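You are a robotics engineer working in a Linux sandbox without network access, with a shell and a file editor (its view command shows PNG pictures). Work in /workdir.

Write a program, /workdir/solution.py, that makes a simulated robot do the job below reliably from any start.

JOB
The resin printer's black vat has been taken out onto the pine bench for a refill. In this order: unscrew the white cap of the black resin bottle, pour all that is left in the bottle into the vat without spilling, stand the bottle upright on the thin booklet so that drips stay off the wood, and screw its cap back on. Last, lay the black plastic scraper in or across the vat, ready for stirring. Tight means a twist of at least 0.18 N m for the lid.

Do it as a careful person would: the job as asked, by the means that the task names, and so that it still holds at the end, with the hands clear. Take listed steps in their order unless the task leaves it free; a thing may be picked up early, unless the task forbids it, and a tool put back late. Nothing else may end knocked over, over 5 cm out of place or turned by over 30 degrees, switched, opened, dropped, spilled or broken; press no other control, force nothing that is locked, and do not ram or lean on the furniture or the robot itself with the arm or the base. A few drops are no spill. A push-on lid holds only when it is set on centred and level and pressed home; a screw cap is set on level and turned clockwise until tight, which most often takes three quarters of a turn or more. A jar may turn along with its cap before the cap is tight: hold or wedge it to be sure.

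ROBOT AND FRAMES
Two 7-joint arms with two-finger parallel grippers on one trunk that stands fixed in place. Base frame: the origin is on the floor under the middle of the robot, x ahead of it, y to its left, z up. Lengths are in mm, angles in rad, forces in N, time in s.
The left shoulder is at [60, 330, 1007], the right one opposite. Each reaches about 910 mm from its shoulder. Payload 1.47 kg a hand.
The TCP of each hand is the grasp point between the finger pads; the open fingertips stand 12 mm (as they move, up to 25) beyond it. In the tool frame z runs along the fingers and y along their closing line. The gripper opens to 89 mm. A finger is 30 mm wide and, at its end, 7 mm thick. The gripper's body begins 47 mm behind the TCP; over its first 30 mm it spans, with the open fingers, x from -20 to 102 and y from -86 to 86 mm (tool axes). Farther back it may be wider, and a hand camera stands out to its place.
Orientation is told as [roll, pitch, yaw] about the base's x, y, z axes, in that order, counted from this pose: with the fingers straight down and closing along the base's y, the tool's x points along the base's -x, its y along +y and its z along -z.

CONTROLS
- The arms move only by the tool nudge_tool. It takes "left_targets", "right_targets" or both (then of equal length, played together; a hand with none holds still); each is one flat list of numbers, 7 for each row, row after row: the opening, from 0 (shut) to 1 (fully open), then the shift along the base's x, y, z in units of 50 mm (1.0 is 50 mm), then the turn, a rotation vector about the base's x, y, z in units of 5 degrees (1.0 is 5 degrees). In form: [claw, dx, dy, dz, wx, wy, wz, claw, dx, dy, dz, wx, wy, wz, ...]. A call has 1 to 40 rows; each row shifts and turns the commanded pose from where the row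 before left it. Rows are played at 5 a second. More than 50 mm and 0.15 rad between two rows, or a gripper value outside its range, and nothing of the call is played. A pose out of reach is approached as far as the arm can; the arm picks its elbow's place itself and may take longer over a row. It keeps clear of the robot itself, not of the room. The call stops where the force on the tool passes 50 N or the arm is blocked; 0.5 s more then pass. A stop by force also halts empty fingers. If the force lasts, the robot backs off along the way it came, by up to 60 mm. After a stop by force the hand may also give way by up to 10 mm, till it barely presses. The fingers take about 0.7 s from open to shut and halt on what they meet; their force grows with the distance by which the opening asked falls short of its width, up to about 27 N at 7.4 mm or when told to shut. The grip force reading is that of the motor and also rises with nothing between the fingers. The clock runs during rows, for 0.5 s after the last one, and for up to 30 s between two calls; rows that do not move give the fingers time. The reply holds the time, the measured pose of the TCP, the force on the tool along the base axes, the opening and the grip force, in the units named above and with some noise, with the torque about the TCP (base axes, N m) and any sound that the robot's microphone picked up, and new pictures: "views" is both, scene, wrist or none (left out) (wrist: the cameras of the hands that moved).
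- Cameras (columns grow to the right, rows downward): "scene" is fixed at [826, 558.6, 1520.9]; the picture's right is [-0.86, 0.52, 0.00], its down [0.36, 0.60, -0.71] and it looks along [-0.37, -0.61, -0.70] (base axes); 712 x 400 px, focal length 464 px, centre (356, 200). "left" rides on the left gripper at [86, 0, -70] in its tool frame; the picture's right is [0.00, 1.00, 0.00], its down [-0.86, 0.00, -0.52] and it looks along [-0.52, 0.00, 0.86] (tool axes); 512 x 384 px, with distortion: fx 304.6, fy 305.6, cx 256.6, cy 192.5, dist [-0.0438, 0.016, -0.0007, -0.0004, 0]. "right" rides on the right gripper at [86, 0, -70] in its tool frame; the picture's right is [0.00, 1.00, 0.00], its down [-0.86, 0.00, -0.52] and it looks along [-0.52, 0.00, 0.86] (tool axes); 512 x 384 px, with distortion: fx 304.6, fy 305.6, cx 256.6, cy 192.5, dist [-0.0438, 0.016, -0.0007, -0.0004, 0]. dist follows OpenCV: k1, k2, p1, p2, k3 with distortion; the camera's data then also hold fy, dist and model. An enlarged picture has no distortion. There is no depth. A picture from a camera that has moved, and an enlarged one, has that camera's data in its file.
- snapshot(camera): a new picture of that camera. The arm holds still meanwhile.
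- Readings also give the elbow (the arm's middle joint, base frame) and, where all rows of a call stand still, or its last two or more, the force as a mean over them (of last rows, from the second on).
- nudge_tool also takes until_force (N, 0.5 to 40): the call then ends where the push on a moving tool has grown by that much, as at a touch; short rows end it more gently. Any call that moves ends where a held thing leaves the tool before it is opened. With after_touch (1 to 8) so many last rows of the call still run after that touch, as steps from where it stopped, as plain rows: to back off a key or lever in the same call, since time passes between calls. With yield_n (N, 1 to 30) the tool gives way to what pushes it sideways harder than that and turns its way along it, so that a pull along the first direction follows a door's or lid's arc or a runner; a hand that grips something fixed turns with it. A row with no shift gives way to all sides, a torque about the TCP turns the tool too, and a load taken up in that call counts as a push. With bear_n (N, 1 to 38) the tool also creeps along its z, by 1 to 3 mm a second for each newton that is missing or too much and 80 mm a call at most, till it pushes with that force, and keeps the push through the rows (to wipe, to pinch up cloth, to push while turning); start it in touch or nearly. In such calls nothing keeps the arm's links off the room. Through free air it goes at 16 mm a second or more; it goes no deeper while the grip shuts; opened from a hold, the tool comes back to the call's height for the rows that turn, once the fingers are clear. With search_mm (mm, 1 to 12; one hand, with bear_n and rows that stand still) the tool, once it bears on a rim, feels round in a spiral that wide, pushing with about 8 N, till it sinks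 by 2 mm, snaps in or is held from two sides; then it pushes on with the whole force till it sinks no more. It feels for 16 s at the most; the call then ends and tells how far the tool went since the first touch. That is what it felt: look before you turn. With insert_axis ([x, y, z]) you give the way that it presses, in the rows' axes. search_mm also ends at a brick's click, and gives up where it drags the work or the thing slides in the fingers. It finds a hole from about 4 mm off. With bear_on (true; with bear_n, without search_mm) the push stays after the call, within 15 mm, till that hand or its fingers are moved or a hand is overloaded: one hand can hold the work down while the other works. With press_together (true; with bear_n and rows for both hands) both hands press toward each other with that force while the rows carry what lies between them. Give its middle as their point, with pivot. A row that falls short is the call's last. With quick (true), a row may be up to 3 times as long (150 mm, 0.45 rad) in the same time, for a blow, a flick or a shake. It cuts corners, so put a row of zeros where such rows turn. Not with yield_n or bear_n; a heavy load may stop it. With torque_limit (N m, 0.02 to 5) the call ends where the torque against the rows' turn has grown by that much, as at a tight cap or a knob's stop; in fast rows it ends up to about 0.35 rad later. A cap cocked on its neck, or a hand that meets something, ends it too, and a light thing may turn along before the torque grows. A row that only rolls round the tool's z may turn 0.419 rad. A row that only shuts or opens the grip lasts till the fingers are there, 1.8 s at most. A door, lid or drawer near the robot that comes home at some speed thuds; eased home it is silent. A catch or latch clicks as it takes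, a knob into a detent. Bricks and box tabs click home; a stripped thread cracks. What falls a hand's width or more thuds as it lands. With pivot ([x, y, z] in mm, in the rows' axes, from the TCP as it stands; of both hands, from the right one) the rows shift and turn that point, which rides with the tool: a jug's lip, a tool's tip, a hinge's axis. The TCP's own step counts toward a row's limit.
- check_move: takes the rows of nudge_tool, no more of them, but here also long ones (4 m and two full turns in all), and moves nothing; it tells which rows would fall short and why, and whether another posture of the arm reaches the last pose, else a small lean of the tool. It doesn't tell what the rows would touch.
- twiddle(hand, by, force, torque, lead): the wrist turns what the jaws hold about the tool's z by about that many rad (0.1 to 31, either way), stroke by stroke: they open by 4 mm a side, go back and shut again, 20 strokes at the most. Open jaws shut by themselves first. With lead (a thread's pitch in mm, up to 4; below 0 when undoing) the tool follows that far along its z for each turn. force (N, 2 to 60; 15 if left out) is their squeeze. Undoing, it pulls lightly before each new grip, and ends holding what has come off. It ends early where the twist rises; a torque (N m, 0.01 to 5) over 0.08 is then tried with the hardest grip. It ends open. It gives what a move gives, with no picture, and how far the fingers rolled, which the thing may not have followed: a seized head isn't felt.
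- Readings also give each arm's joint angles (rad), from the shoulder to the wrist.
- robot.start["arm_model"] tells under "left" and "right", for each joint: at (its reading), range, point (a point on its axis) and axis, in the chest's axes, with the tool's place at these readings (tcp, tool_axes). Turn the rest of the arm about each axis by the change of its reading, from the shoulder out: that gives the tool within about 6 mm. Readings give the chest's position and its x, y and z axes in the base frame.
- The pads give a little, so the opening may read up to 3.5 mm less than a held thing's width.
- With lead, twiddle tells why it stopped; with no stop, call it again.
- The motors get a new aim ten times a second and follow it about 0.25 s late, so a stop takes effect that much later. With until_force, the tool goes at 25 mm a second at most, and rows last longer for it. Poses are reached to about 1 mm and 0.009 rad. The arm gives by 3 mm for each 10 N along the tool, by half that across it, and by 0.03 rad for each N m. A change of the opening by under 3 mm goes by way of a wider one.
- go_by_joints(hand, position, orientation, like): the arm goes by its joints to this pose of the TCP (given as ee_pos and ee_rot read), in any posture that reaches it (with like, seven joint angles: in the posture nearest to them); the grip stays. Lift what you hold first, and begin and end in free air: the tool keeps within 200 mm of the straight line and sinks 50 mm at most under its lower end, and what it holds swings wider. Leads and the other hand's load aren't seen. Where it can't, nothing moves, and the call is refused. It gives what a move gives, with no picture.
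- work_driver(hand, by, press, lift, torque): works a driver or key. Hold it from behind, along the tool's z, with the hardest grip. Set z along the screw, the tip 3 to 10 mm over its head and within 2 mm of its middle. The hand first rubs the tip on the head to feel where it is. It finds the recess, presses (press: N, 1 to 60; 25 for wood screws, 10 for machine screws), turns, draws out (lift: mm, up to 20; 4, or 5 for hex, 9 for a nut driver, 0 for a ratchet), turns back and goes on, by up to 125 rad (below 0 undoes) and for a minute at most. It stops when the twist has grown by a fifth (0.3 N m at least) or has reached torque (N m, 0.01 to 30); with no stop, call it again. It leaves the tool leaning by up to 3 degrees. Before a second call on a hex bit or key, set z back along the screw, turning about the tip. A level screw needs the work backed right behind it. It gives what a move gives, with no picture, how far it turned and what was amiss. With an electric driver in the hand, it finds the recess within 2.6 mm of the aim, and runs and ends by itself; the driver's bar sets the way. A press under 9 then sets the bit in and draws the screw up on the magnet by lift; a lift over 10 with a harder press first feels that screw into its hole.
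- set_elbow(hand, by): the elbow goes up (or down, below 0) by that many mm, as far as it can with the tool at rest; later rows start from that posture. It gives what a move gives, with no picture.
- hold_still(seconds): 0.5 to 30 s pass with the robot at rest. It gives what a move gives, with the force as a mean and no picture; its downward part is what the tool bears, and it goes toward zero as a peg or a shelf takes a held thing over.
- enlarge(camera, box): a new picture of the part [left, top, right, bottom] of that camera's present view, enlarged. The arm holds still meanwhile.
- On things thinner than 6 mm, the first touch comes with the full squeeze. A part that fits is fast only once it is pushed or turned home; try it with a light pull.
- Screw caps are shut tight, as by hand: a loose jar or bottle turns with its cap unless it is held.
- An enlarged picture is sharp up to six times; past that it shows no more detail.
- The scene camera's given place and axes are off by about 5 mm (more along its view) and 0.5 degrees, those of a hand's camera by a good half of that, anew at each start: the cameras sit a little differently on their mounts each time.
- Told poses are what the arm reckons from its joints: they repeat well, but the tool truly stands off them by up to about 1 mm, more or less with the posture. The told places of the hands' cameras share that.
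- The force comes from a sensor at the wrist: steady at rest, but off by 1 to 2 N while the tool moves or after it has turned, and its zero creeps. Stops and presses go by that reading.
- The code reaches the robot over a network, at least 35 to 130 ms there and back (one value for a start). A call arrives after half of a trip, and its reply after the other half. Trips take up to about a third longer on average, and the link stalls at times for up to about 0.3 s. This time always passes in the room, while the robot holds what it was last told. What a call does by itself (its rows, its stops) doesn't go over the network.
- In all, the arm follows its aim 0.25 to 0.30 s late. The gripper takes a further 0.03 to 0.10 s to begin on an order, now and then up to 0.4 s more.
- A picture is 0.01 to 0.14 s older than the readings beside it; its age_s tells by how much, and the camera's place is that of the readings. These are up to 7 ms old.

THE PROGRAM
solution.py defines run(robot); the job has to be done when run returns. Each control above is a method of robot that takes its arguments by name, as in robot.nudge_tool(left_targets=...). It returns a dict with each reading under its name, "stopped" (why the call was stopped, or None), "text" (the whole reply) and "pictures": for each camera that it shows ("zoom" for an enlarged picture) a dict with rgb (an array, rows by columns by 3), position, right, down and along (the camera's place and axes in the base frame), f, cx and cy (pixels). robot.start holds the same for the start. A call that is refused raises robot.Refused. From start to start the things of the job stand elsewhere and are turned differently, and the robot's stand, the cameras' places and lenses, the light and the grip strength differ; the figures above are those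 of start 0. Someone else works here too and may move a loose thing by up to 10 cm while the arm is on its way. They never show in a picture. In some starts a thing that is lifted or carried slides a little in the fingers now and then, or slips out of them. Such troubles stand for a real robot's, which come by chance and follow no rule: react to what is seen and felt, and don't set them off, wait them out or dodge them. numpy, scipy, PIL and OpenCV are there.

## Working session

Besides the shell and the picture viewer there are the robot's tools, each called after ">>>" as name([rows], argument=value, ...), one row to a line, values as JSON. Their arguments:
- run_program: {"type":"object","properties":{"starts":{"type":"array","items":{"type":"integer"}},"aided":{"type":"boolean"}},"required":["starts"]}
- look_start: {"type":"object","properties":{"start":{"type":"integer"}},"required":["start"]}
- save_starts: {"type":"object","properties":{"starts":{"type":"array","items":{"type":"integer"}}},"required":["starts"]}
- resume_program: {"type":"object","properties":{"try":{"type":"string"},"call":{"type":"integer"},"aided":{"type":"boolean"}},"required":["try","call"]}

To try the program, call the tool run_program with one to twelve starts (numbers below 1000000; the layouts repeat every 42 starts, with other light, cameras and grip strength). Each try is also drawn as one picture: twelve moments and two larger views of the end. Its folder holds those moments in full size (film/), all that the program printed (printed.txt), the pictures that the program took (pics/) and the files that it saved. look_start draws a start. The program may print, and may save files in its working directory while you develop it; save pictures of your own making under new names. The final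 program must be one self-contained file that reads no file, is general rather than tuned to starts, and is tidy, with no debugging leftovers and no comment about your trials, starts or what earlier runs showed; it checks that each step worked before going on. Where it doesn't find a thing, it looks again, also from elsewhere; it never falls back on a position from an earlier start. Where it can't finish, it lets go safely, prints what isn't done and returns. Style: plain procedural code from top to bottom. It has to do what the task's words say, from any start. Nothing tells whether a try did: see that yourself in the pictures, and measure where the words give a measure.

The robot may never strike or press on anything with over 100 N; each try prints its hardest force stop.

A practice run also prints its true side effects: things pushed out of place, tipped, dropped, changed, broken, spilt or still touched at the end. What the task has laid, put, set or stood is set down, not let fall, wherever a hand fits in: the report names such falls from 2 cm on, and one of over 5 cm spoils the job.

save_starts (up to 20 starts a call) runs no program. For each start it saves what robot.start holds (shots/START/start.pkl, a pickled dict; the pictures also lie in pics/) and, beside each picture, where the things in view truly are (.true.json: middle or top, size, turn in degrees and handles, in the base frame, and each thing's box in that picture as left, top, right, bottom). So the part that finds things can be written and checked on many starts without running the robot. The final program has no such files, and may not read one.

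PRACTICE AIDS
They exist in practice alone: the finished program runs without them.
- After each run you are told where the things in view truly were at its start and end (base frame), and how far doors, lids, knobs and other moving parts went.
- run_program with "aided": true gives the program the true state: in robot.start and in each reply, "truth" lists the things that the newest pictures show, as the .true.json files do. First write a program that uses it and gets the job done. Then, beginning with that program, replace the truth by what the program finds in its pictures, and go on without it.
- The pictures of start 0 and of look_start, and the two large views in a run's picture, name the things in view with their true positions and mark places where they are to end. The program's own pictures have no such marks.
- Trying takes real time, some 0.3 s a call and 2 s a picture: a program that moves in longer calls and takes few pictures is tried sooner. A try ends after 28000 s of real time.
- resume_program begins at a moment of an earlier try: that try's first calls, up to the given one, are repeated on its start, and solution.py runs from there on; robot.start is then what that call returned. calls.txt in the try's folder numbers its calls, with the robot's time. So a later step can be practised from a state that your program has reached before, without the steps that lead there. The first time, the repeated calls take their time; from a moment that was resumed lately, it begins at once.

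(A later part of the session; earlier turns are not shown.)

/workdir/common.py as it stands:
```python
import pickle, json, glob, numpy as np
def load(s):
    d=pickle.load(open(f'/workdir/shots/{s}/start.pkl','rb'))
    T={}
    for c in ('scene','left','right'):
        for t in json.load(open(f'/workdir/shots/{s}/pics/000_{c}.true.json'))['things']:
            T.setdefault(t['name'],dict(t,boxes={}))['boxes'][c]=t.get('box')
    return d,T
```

View /tmp/m0.png

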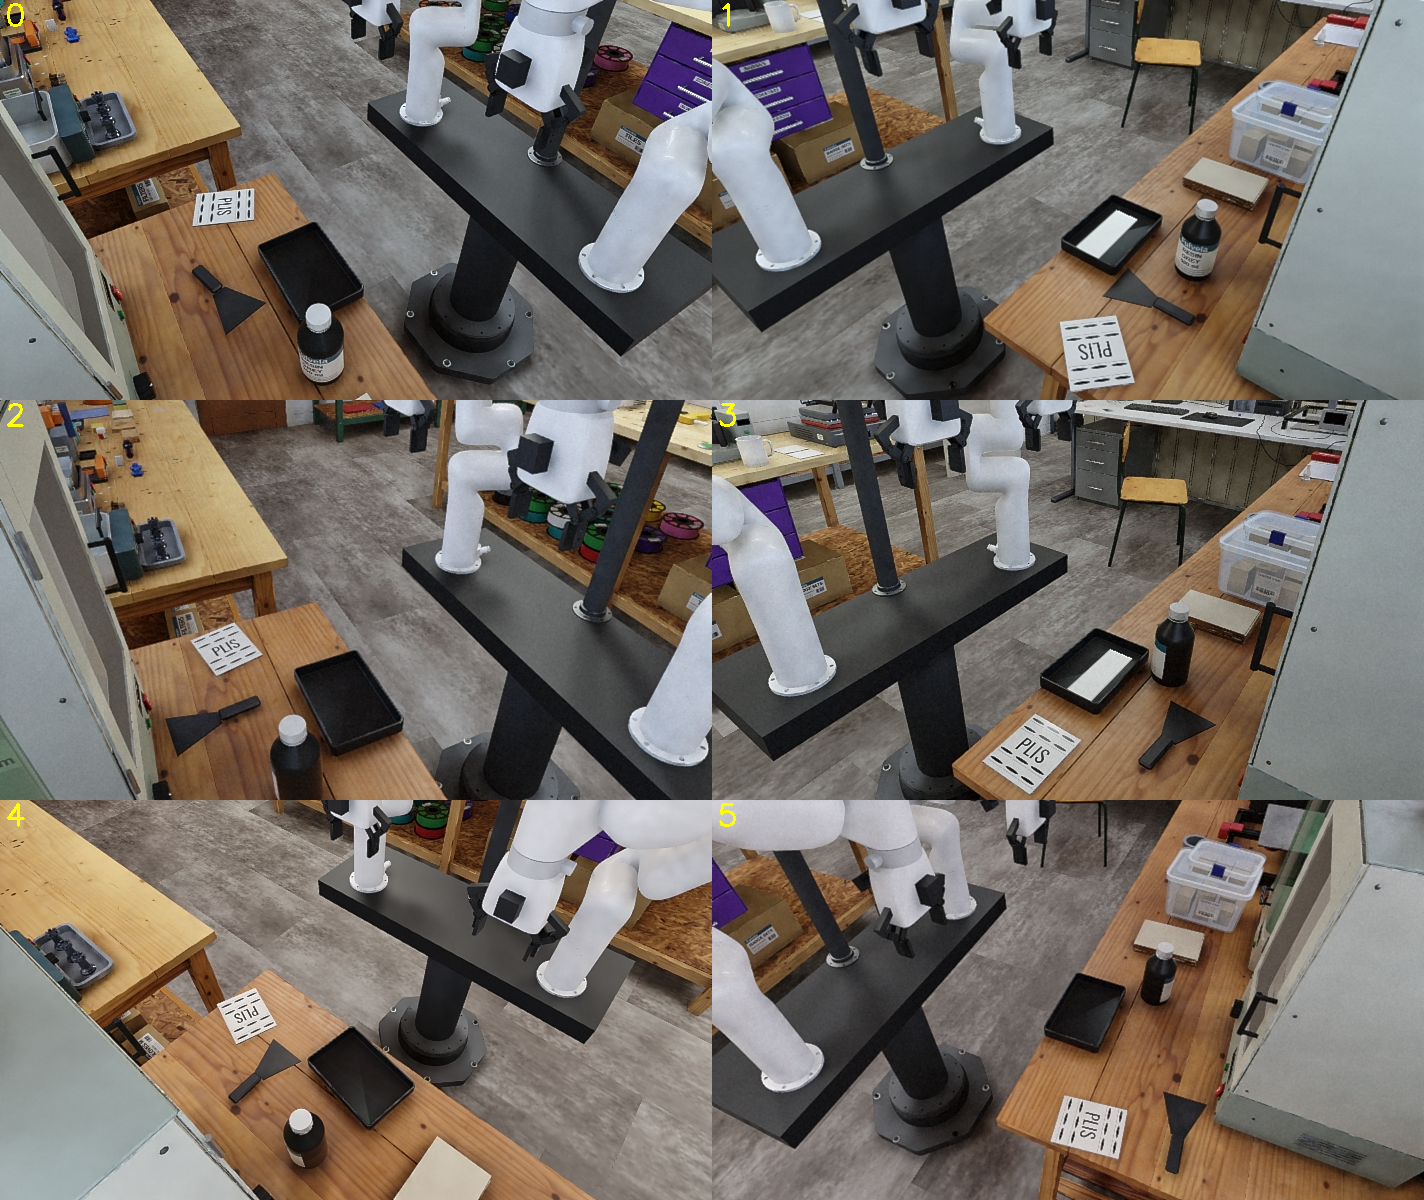

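View /tmp/m6.png

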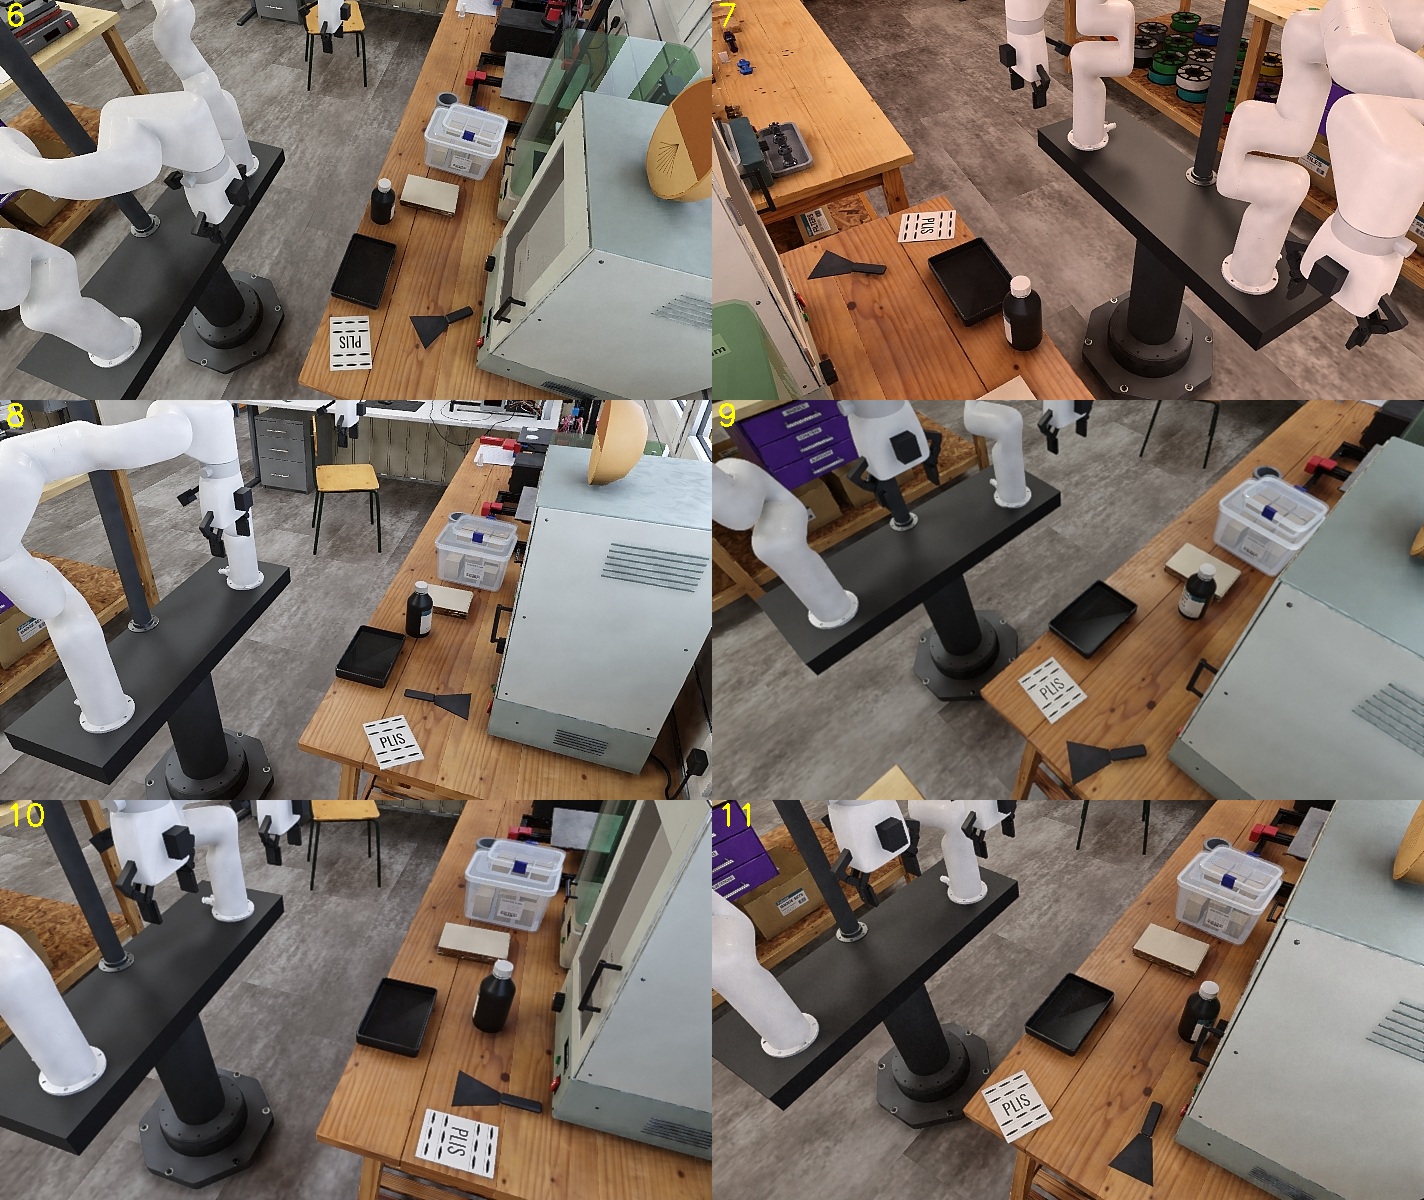

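View /tmp/m12.png

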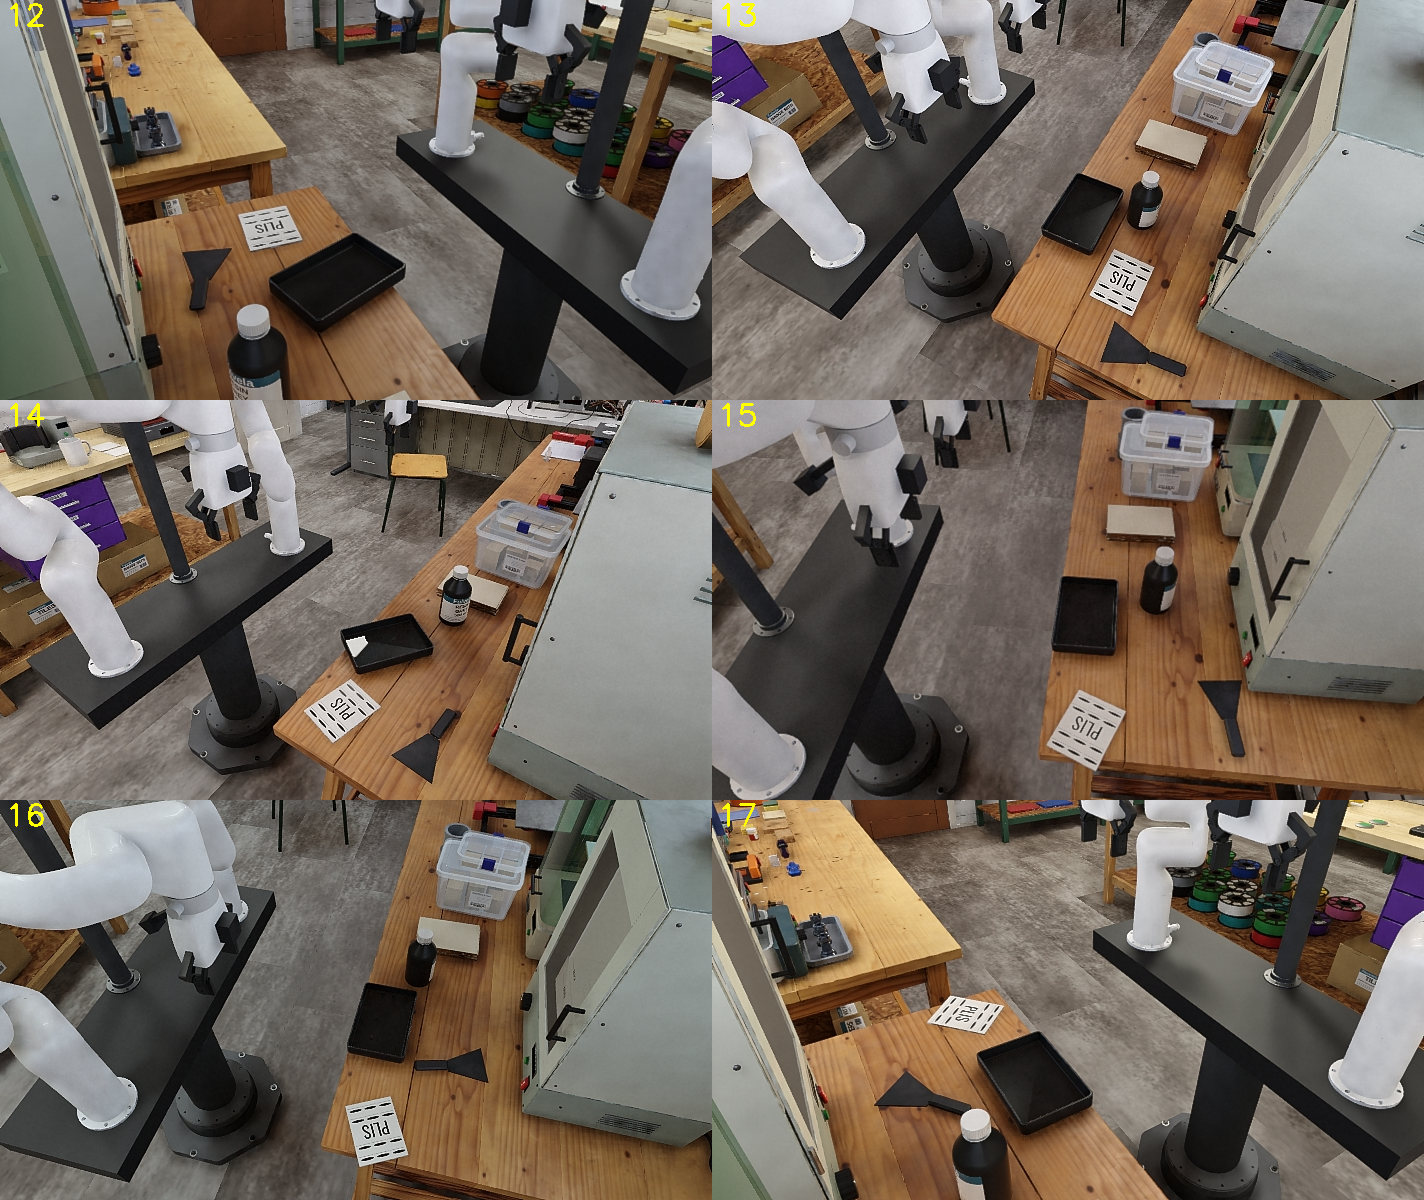

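View /tmp/m18.png

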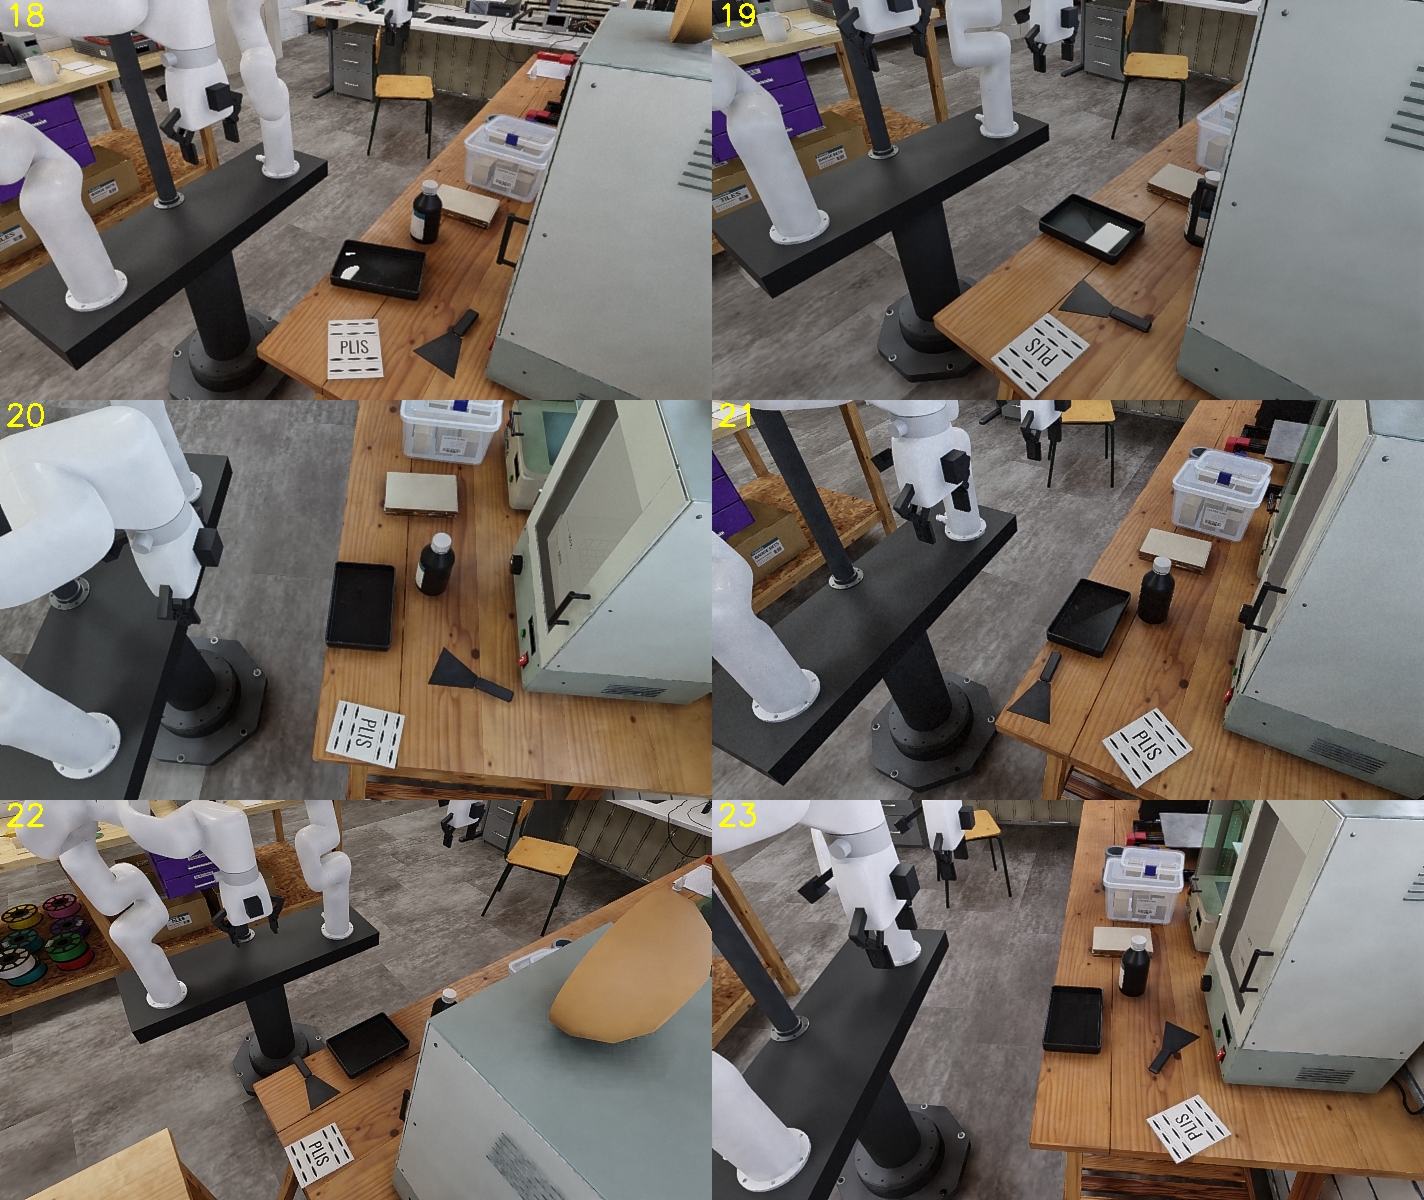

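View /tmp/m24.png

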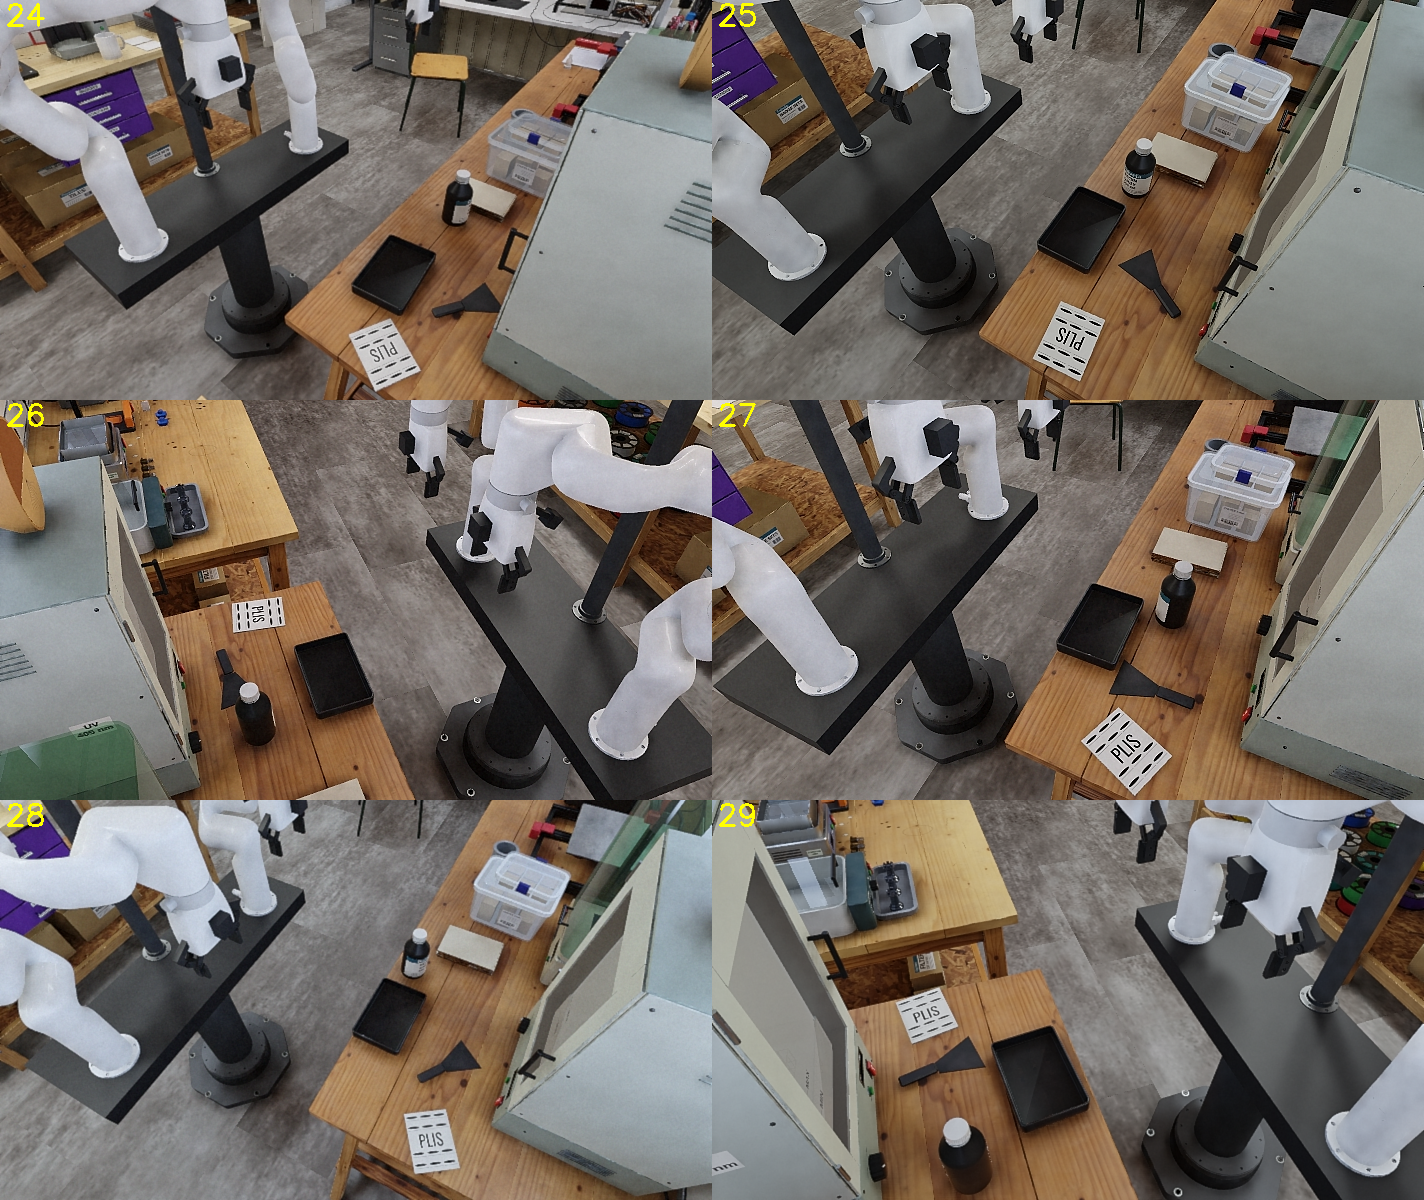

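```bash
cd /workdir; python3 -c "
from common import *
import collections,cv2
C=collections.defaultdict(list)
for s in range(30):
    d,T=load(s)
    for n,t in T.items(): C[n].append((s,t))
for n,l in C.items():
    if len(l)<14:
        print(n,[s for s,t in l]); print('   ',{k:v for k,v in l[0][1].items() if k not in('boxes','box','name')})
for s in range(30):
    d,T=load(s); print(s,d['left_ee_rot'],d['right_ee_rot'],d['left_joint angles'],d['right_joint angles'],d['pictures']['left']['f'],d['pictures']['left']['rgb'].shape)
ims=[]
for s in (1,3,7,11,13,19):
    d,T=load(s)
    ims+= [d['pictures'][c]['rgb'][::-1,::-1] for c in ('left','right')]
cv2.imwrite(f'/tmp/w.png',np.vstack([np.hstack(ims[i:i+4]) for i in range(0,12,4)])[...,::-1])
"
```

```text
lid [0, 2, 3, 5, 9, 13, 19, 21, 25, 27, 28]
    {'centre': [685.0, 228.0, 933.0], 'size': [36.0, 36.0, 16.0], 'yaw': 125.0, 'tilt': 0, 'foot_top_z': [925.0, 941.0]}
wooden tile [18, 20]
    {'centre': [719.0, 591.0, 938.0], 'size': [44.0, 42.0, 20.0], 'yaw': -8.0, 'tilt': 0, 'foot_top_z': [928.0, 948.0]}
plywood card [19]
    {'centre': [737.0, 322.0, 806.0], 'size': [170.0, 115.0, 4.0], 'yaw': 1.0, 'tilt': 0, 'foot_top_z': [804.0, 808.0]}
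pipe reducer [20]
    {'centre': [662.0, 672.0, 842.0], 'size': [90.0, 90.0, 125.0], 'yaw': 0.0, 'tilt': 0, 'foot_top_z': [780.0, 905.0]}
clear offcut box lid [20]
    {'centre': [745.0, 525.0, 920.0], 'size': [241.0, 176.0, 10.0], 'yaw': -4.0, 'tilt': 0, 'foot_top_z': [915.0, 925.0]}
clear tile case lid [20]
    {'centre': [765.0, 510.0, 973.0], 'size': [186.0, 131.0, 10.0], 'yaw': -8.0, 'tilt': 0, 'foot_top_z': [968.0, 978.0]}
wood block [20]
    {'centre': [685.0, 555.0, 810.0], 'size': [46.0, 46.0, 53.0], 'yaw': -6.0, 'tilt': 0, 'foot_top_z': [783.0, 836.0]}
clear tile case [20]
    {'centre': [765.0, 510.0, 946.0], 'size': [170.0, 134.0, 42.0], 'yaw': -8.0, 'tilt': 0, 'foot_top_z': [925.0, 967.0]}
tile case front clasp [20]
    {'centre': [756.0, 443.0, 966.0], 'handles': [[755.0, 442.0, 971.0]], 'moves': 'turns', 'axis': [0.99, -0.14, 0.0], 'pivot': [755.0, 442.0, 951.0], 'now': -0.0, 'shut_open': [0.0, 60.0]}
clear offcut box [20]
    {'centre': [741.0, 525.0, 847.0], 'size': [233.0, 160.0, 135.0], 'yaw': -4.0, 'tilt': 0, 'foot_top_z': [780.0, 915.0]}
0 [0.004, 0.0, 0.0] [0.0, 0.002, 0.0] [1.107, -0.656, -0.426, 2.079, -0.258, 1.672, -2.407] [1.009, -0.403, -0.342, 1.965, -0.131, 1.56, -2.449] 304.6 (384, 512, 3)
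1 [0.0, 0.0, 0.0] [0.0, 0.002, 0.0] [1.229, -0.524, -0.51, 2.063, -0.246, 1.546, -2.358] [1.002, -0.36, -0.332, 1.738, -0.117, 1.745, -2.473] 304.6 (384, 512, 3)
2 [0.001, -0.002, -0.002] [0.0, 0.0, 0.0] [1.278, -0.595, -0.506, 1.915, -0.283, 1.754, -2.349] [1.154, -0.429, -0.438, 1.789, -0.18, 1.744, -2.423] 304.6 (384, 512, 3)
3 [0.0, -0.002, -0.002] [0.0, 0.0, 0.0] [0.888, -0.234, -0.22, 1.639, -0.052, 1.73, -2.478] [1.227, -0.443, -0.483, 1.777, -0.204, 1.761, -2.396] 304.6 (384, 512, 3)
4 [0.0, 0.0, 0.0] [-0.002, -0.002, 0.0] [1.354, -0.654, -0.752, 2.082, -0.429, 1.569, -2.426] [0.986, -0.386, -0.321, 1.983, -0.12, 1.527, -2.45] 304.6 (384, 512, 3)
5 [-0.002, 0.0, 0.0] [-0.002, 0.0, 0.002] [1.522, -0.609, -0.852, 2.009, -0.445, 1.564, -2.368] [0.998, -0.394, -0.337, 2.075, -0.129, 1.442, -2.442] 304.6 (384, 512, 3)
6 [0.0, 0.0, 0.0] [0.0, 0.0, 0.0] [-0.705, -0.257, -0.131, 1.899, -0.033, 1.497, 2.311] [0.824, -0.26, -0.161, 1.833, -0.04, 1.566, -2.471] 304.6 (384, 512, 3)
7 [0.0, 0.0, 0.0] [0.0, -0.002, 0.0] [-0.665, -0.262, -0.124, 1.941, -0.033, 1.461, 2.36] [1.0, -0.4, -0.339, 2.065, -0.131, 1.457, -2.442] 304.6 (384, 512, 3)
8 [0.0, 0.0, 0.002] [0.002, 0.0, 0.0] [-0.536, -0.204, -0.237, 1.646, -0.049, 1.695, 2.368] [1.004, -0.34, -0.332, 1.717, -0.11, 1.745, -2.471] 304.6 (384, 512, 3)
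9 [0.0, 0.002, 0.004] [0.0, 0.0, 0.0] [1.199, -0.656, -0.641, 2.028, -0.375, 1.662, -2.508] [1.049, -0.321, -0.361, 1.693, -0.113, 1.747, -2.457] 304.6 (384, 512, 3)
10 [0.0, 0.0, 0.001] [-0.003, 0.004, 0.001] [0.869, -0.312, -0.213, 2.007, -0.065, 1.44, -2.464] [1.121, -0.656, -0.431, 2.065, -0.26, 1.686, -2.402] 304.6 (384, 512, 3)
11 [0.0, 0.0, 0.0] [0.0, 0.0, -0.002] [1.323, -0.576, -0.571, 2.08, -0.298, 1.562, -2.311] [0.979, -0.309, -0.305, 1.737, -0.093, 1.7, -2.466] 304.6 (384, 512, 3)
12 [0.0, 0.0, 0.0] [0.0, 0.0, 0.0] [1.11, -0.632, -0.428, 2.068, -0.25, 1.658, -2.407] [1.023, -0.367, -0.346, 1.955, -0.122, 1.534, -2.438] 304.6 (384, 512, 3)
13 [0.002, 0.0, 0.002] [0.0, 0.002, -0.002] [0.986, -0.312, -0.307, 1.803, -0.094, 1.637, -2.454] [1.073, -0.483, -0.394, 1.943, -0.178, 1.649, -2.433] 304.6 (384, 512, 3)
14 [0.0, 0.0, 0.0] [0.0, 0.001, 0.0] [-0.812, -0.26, -0.014, 1.95, -0.003, 1.452, 2.318] [0.972, -0.333, -0.298, 1.902, -0.096, 1.559, -2.45] 304.6 (384, 512, 3)
15 [-0.001, -0.002, 0.002] [0.0, 0.0, 0.0] [0.937, -0.482, -0.309, 2.025, -0.141, 1.578, -2.478] [1.147, -0.4, -0.433, 1.778, -0.166, 1.726, -2.423] 304.6 (384, 512, 3)
16 [0.002, 0.0, 0.0] [-0.002, 0.002, 0.0] [-0.784, -0.209, 0.03, 1.689, 0.005, 1.662, 2.386] [1.084, -0.557, -0.417, 2.096, -0.216, 1.564, -2.417] 304.6 (384, 512, 3)
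17 [0.0, 0.0, 0.0] [0.0, 0.0, 0.0] [1.176, -0.553, -0.452, 1.901, -0.234, 1.744, -2.4] [0.977, -0.34, -0.304, 1.902, -0.099, 1.566, -2.452] 304.6 (384, 512, 3)
18 [0.0, 0.0, -0.002] [0.002, 0.0, 0.002] [-0.66, -0.229, -0.127, 1.758, -0.028, 1.611, 2.354] [0.983, -0.468, -0.335, 2.004, -0.147, 1.581, -2.463] 304.6 (384, 512, 3)
19 [0.0, 0.0, 0.0] [0.0, 0.0, 0.0] [0.656, -0.298, -0.23, 2.005, -0.068, 1.428, -2.697] [1.22, -0.475, -0.48, 1.85, -0.215, 1.716, -2.388] 304.6 (384, 512, 3)
20 [0.0, 0.0, 0.0] [0.0, 0.0, 0.0] [-0.478, 0.131, -0.225, 1.618, 0.03, 1.396, 2.435] [1.079, -0.538, -0.405, 2.028, -0.204, 1.614, -2.426] 304.6 (384, 512, 3)
21 [0.0, 0.0, 0.0] [0.0, 0.0, -0.002] [0.918, -0.518, -0.482, 2.046, -0.232, 1.566, -2.648] [0.848, -0.251, -0.175, 1.845, -0.044, 1.545, -2.461] 304.6 (384, 512, 3)
22 [0.0, 0.0, 0.0] [-0.002, -0.003, 0.002] [-0.29, -0.283, -0.496, 1.829, -0.133, 1.562, 2.374] [0.733, -0.222, -0.058, 1.89, -0.016, 1.471, -2.464] 304.6 (384, 512, 3)
23 [0.0, 0.0, 0.0] [0.004, -0.002, 0.002] [1.196, -0.623, -0.485, 2.089, -0.276, 1.618, -2.363] [1.162, -0.466, -0.445, 1.868, -0.195, 1.693, -2.41] 304.6 (384, 512, 3)
24 [0.0, 0.0, 0.0] [0.002, 0.0, -0.002] [-0.834, -0.243, 0.026, 1.831, 0.005, 1.552, 2.332] [1.223, -0.49, -0.482, 1.827, -0.222, 1.751, -2.389] 304.6 (384, 512, 3)
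25 [0.0, 0.0, -0.002] [0.0, 0.0, 0.0] [0.932, -0.503, -0.49, 2.068, -0.229, 1.525, -2.639] [0.667, -0.188, -0.016, 1.648, -0.003, 1.681, -2.489] 304.6 (384, 512, 3)
26 [-0.002, 0.0, -0.004] [0.002, 0.0, 0.0] [0.728, -0.339, -0.134, 1.74, -0.044, 1.738, -2.552] [1.115, -0.627, -0.429, 2.044, -0.248, 1.676, -2.407] 304.6 (384, 512, 3)
27 [0.0, 0.0, 0.0] [0.002, 0.0, -0.002] [0.866, -0.494, -0.265, 2.107, -0.124, 1.513, -2.503] [1.223, -0.517, -0.478, 1.84, -0.232, 1.763, -2.384] 304.6 (384, 512, 3)
28 [0.0, 0.0, 0.0] [0.0, 0.0, 0.0] [1.347, -0.78, -0.529, 2.046, -0.37, 1.787, -2.271] [0.923, -0.316, -0.255, 1.93, -0.079, 1.517, -2.457] 304.6 (384, 512, 3)
29 [0.0, 0.0, 0.0] [0.002, 0.0, 0.0] [1.164, -0.513, -0.44, 1.81, -0.216, 1.798, -2.417] [0.925, -0.269, -0.255, 1.707, -0.066, 1.695, -2.471] 304.6 (384, 512, 3)
```

View /tmp/w.png

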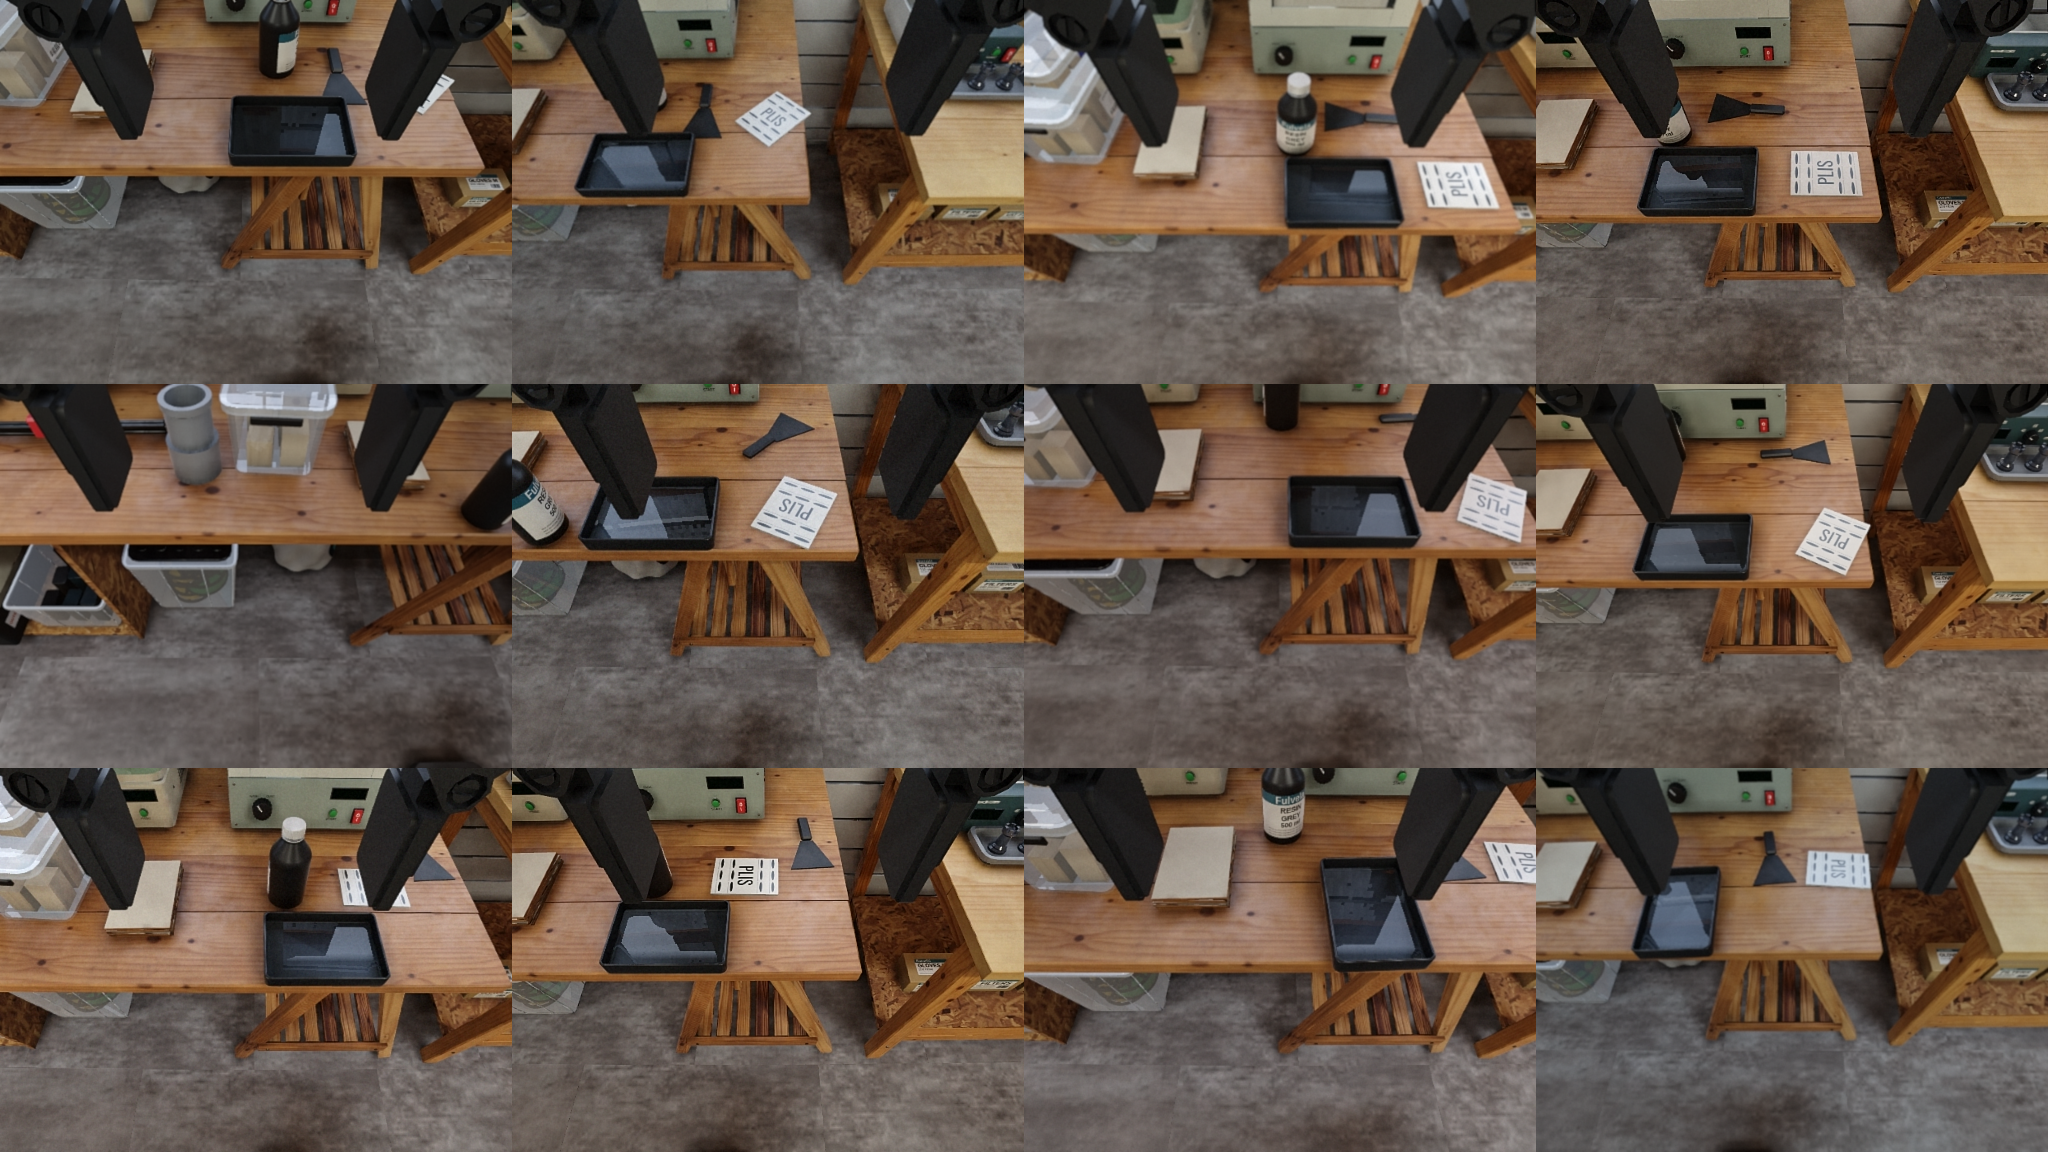

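```bash
mkdir -p /workdir/dev && cd /workdir && cat > dev/lib0.py <<'E'
import pickle
import numpy as np, cv2
from scipy.spatial.transform import Rotation as Rot
R0=np.diag([-1.,1.,-1.])
S={'grip':{'left':1.0,'right':1.0},'log':[]}
def unit(v): v=np.asarray(v,float); return v/np.linalg.norm(v)
def note(r):
    for k,v in r.items():
        if k!='pictures': S[k]=v
    S['log'].append({k:v for k,v in r.items() if k!='pictures'})
    return r
def pose(h): return np.array(S[h+'_ee_pos'],float), Rot.from_euler('xyz',S[h+'_ee_rot']).as_matrix()@R0
def euler(R): return [float(a) for a in Rot.from_matrix(R@R0).as_euler('xyz')]
def aim(head,tilt,roll=0):
    """heading deg, tilt from straight down deg; camera on the far/top side"""
    h,t=np.radians(head),np.radians(tilt)
    d=np.array([np.cos(h),np.sin(h),0]);up=np.array([0,0,1.])
    z=d*np.sin(t)-up*np.cos(t); x=d*np.cos(t)+up*np.sin(t)
    return np.column_stack([x,np.cross(z,x),z])@Rot.from_euler('z',roll,degrees=True).as_matrix()
def rows_to(h,p=None,R=None,grip=None,step=30,turn=0.12,rest=0):
    p0,Ra=pose(h)
    if grip is not None: S['grip'][h]=grip
    d=np.zeros(3) if p is None else np.asarray(p,float)-p0
    w=np.zeros(3) if R is None else Rot.from_matrix(R@Ra.T).as_rotvec()
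    n=int(min(40-rest,max(1,np.ceil(np.linalg.norm(d)/step),np.ceil(np.linalg.norm(w)/turn))))
    return [float(a) for a in [S['grip'][h],*(d/n/50),*(np.degrees(w)/n/5)]*n+[S['grip'][h],0,0,0,0,0,0]*rest]
def move(h,p=None,R=None,grip=None,step=30,turn=0.12,rest=0,**kw):
    r=note(S['robot'].nudge_tool(**{h+'_targets':rows_to(h,p,R,grip,step,turn,rest)},**kw))
    show(h,p,R); return r
def show(h,p=None,R=None):
    q,Q=pose(h)
    print(f"t{S['time']:.1f}",h[0],q,'err',None if p is None else np.round(q-p,1),None if R is None else np.round(np.degrees(Rot.from_matrix(Q@R.T).magnitude()),1),'F',S[h+'_wrist_force'],'T',S[h+'_torque'],'w',S[h+'_gripper_width'],S[h+'_grip_force'],'q',np.round(S[h+'_joint angles'],2).tolist(),S['stopped'] or '')
def jump(h,p,R,like=None):
    kw={} if like is None else {'like':[float(a) for a in like]}
    r=note(S['robot'].go_by_joints(hand=h,position=[float(a) for a in p],orientation=euler(R),**kw)); show(h,p,R); return r
def keep(name,pic):
    pic=dict(pic); pic['state']={k:v for k,v in S.items() if k not in('robot','log')}
    pickle.dump(pic,open(name+'.pkl','wb')); return pic
def snap(c,name): return keep(name,note(S['robot'].snapshot(camera=c))['pictures'][c])
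def zoom(c,box,name): return keep(name,note(S['robot'].enlarge(camera=c,box=[int(b) for b in box]))['pictures']['zoom'])
def project(pic,P):
    d=np.asarray(P,float)-pic['position']
    x=d@pic['right']/(d@pic['along']); y=d@pic['down']/(d@pic['along'])
    if pic.get('dist') is not None:
        k1,k2,p1,p2,k3=pic['dist']; r=x*x+y*y; g=1+k1*r+k2*r*r+k3*r**3
        x,y=x*g+2*p1*x*y+p2*(r+2*x*x),y*g+p1*(r+2*y*y)+2*p2*x*y
    return np.stack([pic['cx']+pic['f']*x,pic['cy']+pic.get('fy',pic['f'])*y],-1)
def truth(name):
    return [t for t in S['truth'] if t['name']==name][0]
def begin(robot):
    S['robot']=robot; note(robot.start)
    np.set_printoptions(suppress=True,precision=2,linewidth=200)
    for h in('left','right'): S['grip'][h]=0.0 if S[h+'_grip_force']>10 else min(1,S[h+'_gripper_width']/88.8)
def end(): pickle.dump(S['log'],open('log.pkl','wb'))
E
cat > dev/e1.py <<'E'
def run(robot):
    begin(robot)
    print(S['truth'])
    sc=robot.start['pictures']['scene']
    def zs(P,half,name):
        u,v=project(sc,P); print(name,u,v)
        u=np.clip(u,half,712-half); v=np.clip(v,half,400-half)
        z=zoom('scene',[u-half,v-half,u+half,v+half],name); print({k:(v if k!='rgb' else v.shape) for k,v in z.items() if k!='state'}); print(S['text'])
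    b=truth('resin bottle')['centre']; s=truth('plastic scraper')['centre']
    zs(b,45,'z_bottle'); zs(s,40,'z_scraper')
    move('left',[350,350,1150])
    r=jump('right',[520,-200,1100],aim(10,20),like=[0.3,-0.2,0,1.5,0,1.3,0]); print(r['text']); print(list(r))
    snap('right','r_over')
    jump('left',[520,250,1120],aim(-15,20),like=[0.3,-0.2,0,1.5,0,1.3,0]); snap('left','l_over')
    move('left',[520,250,1120],aim(-20,90)); snap('left','l_printer')
    move('left',[450,450,1150],aim(0,30))
    move('right',[560,-250,1100],aim(20,100)); snap('right','r_printer')
    move('right',[700,-350,1080],aim(50,100)); snap('right','r_printer2'); snap('scene','s_a')
    P=np.array([680,-250,1080.]); v=unit(P-[100,0,0]-sc['position'])
    z=unit(np.cross(v,[0,0,1])); R=np.column_stack([np.cross(-v,z),-v,z])
    move('right',P,R); snap('scene','s_side'); zs(P-z*100,130,'z_side')
    R=R@Rot.from_euler('z',90,degrees=True).as_matrix()
    move('right',P,R); zs(P-z*100,130,'z_top')
    r=move('right',grip=0.4); print(r['text']); zs(P-z*100,130,'z_top36')
    r=robot.check_move(right_targets=[1,8,0,0,0,0,0]); print(r)
    r=robot.check_move(right_targets=[1,1,0,0,0,0,0]); print(r)
    move('right',np.array(s)+[-60,-30,70],aim(20,50),grip=1); snap('right','r_scr')
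    zoom('right',[100,50,412,284],'r_scr_z'); snap('scene','s_b')
    end()
E
cat dev/lib0.py dev/e1.py > solution.py
```

```text
(no output)
```

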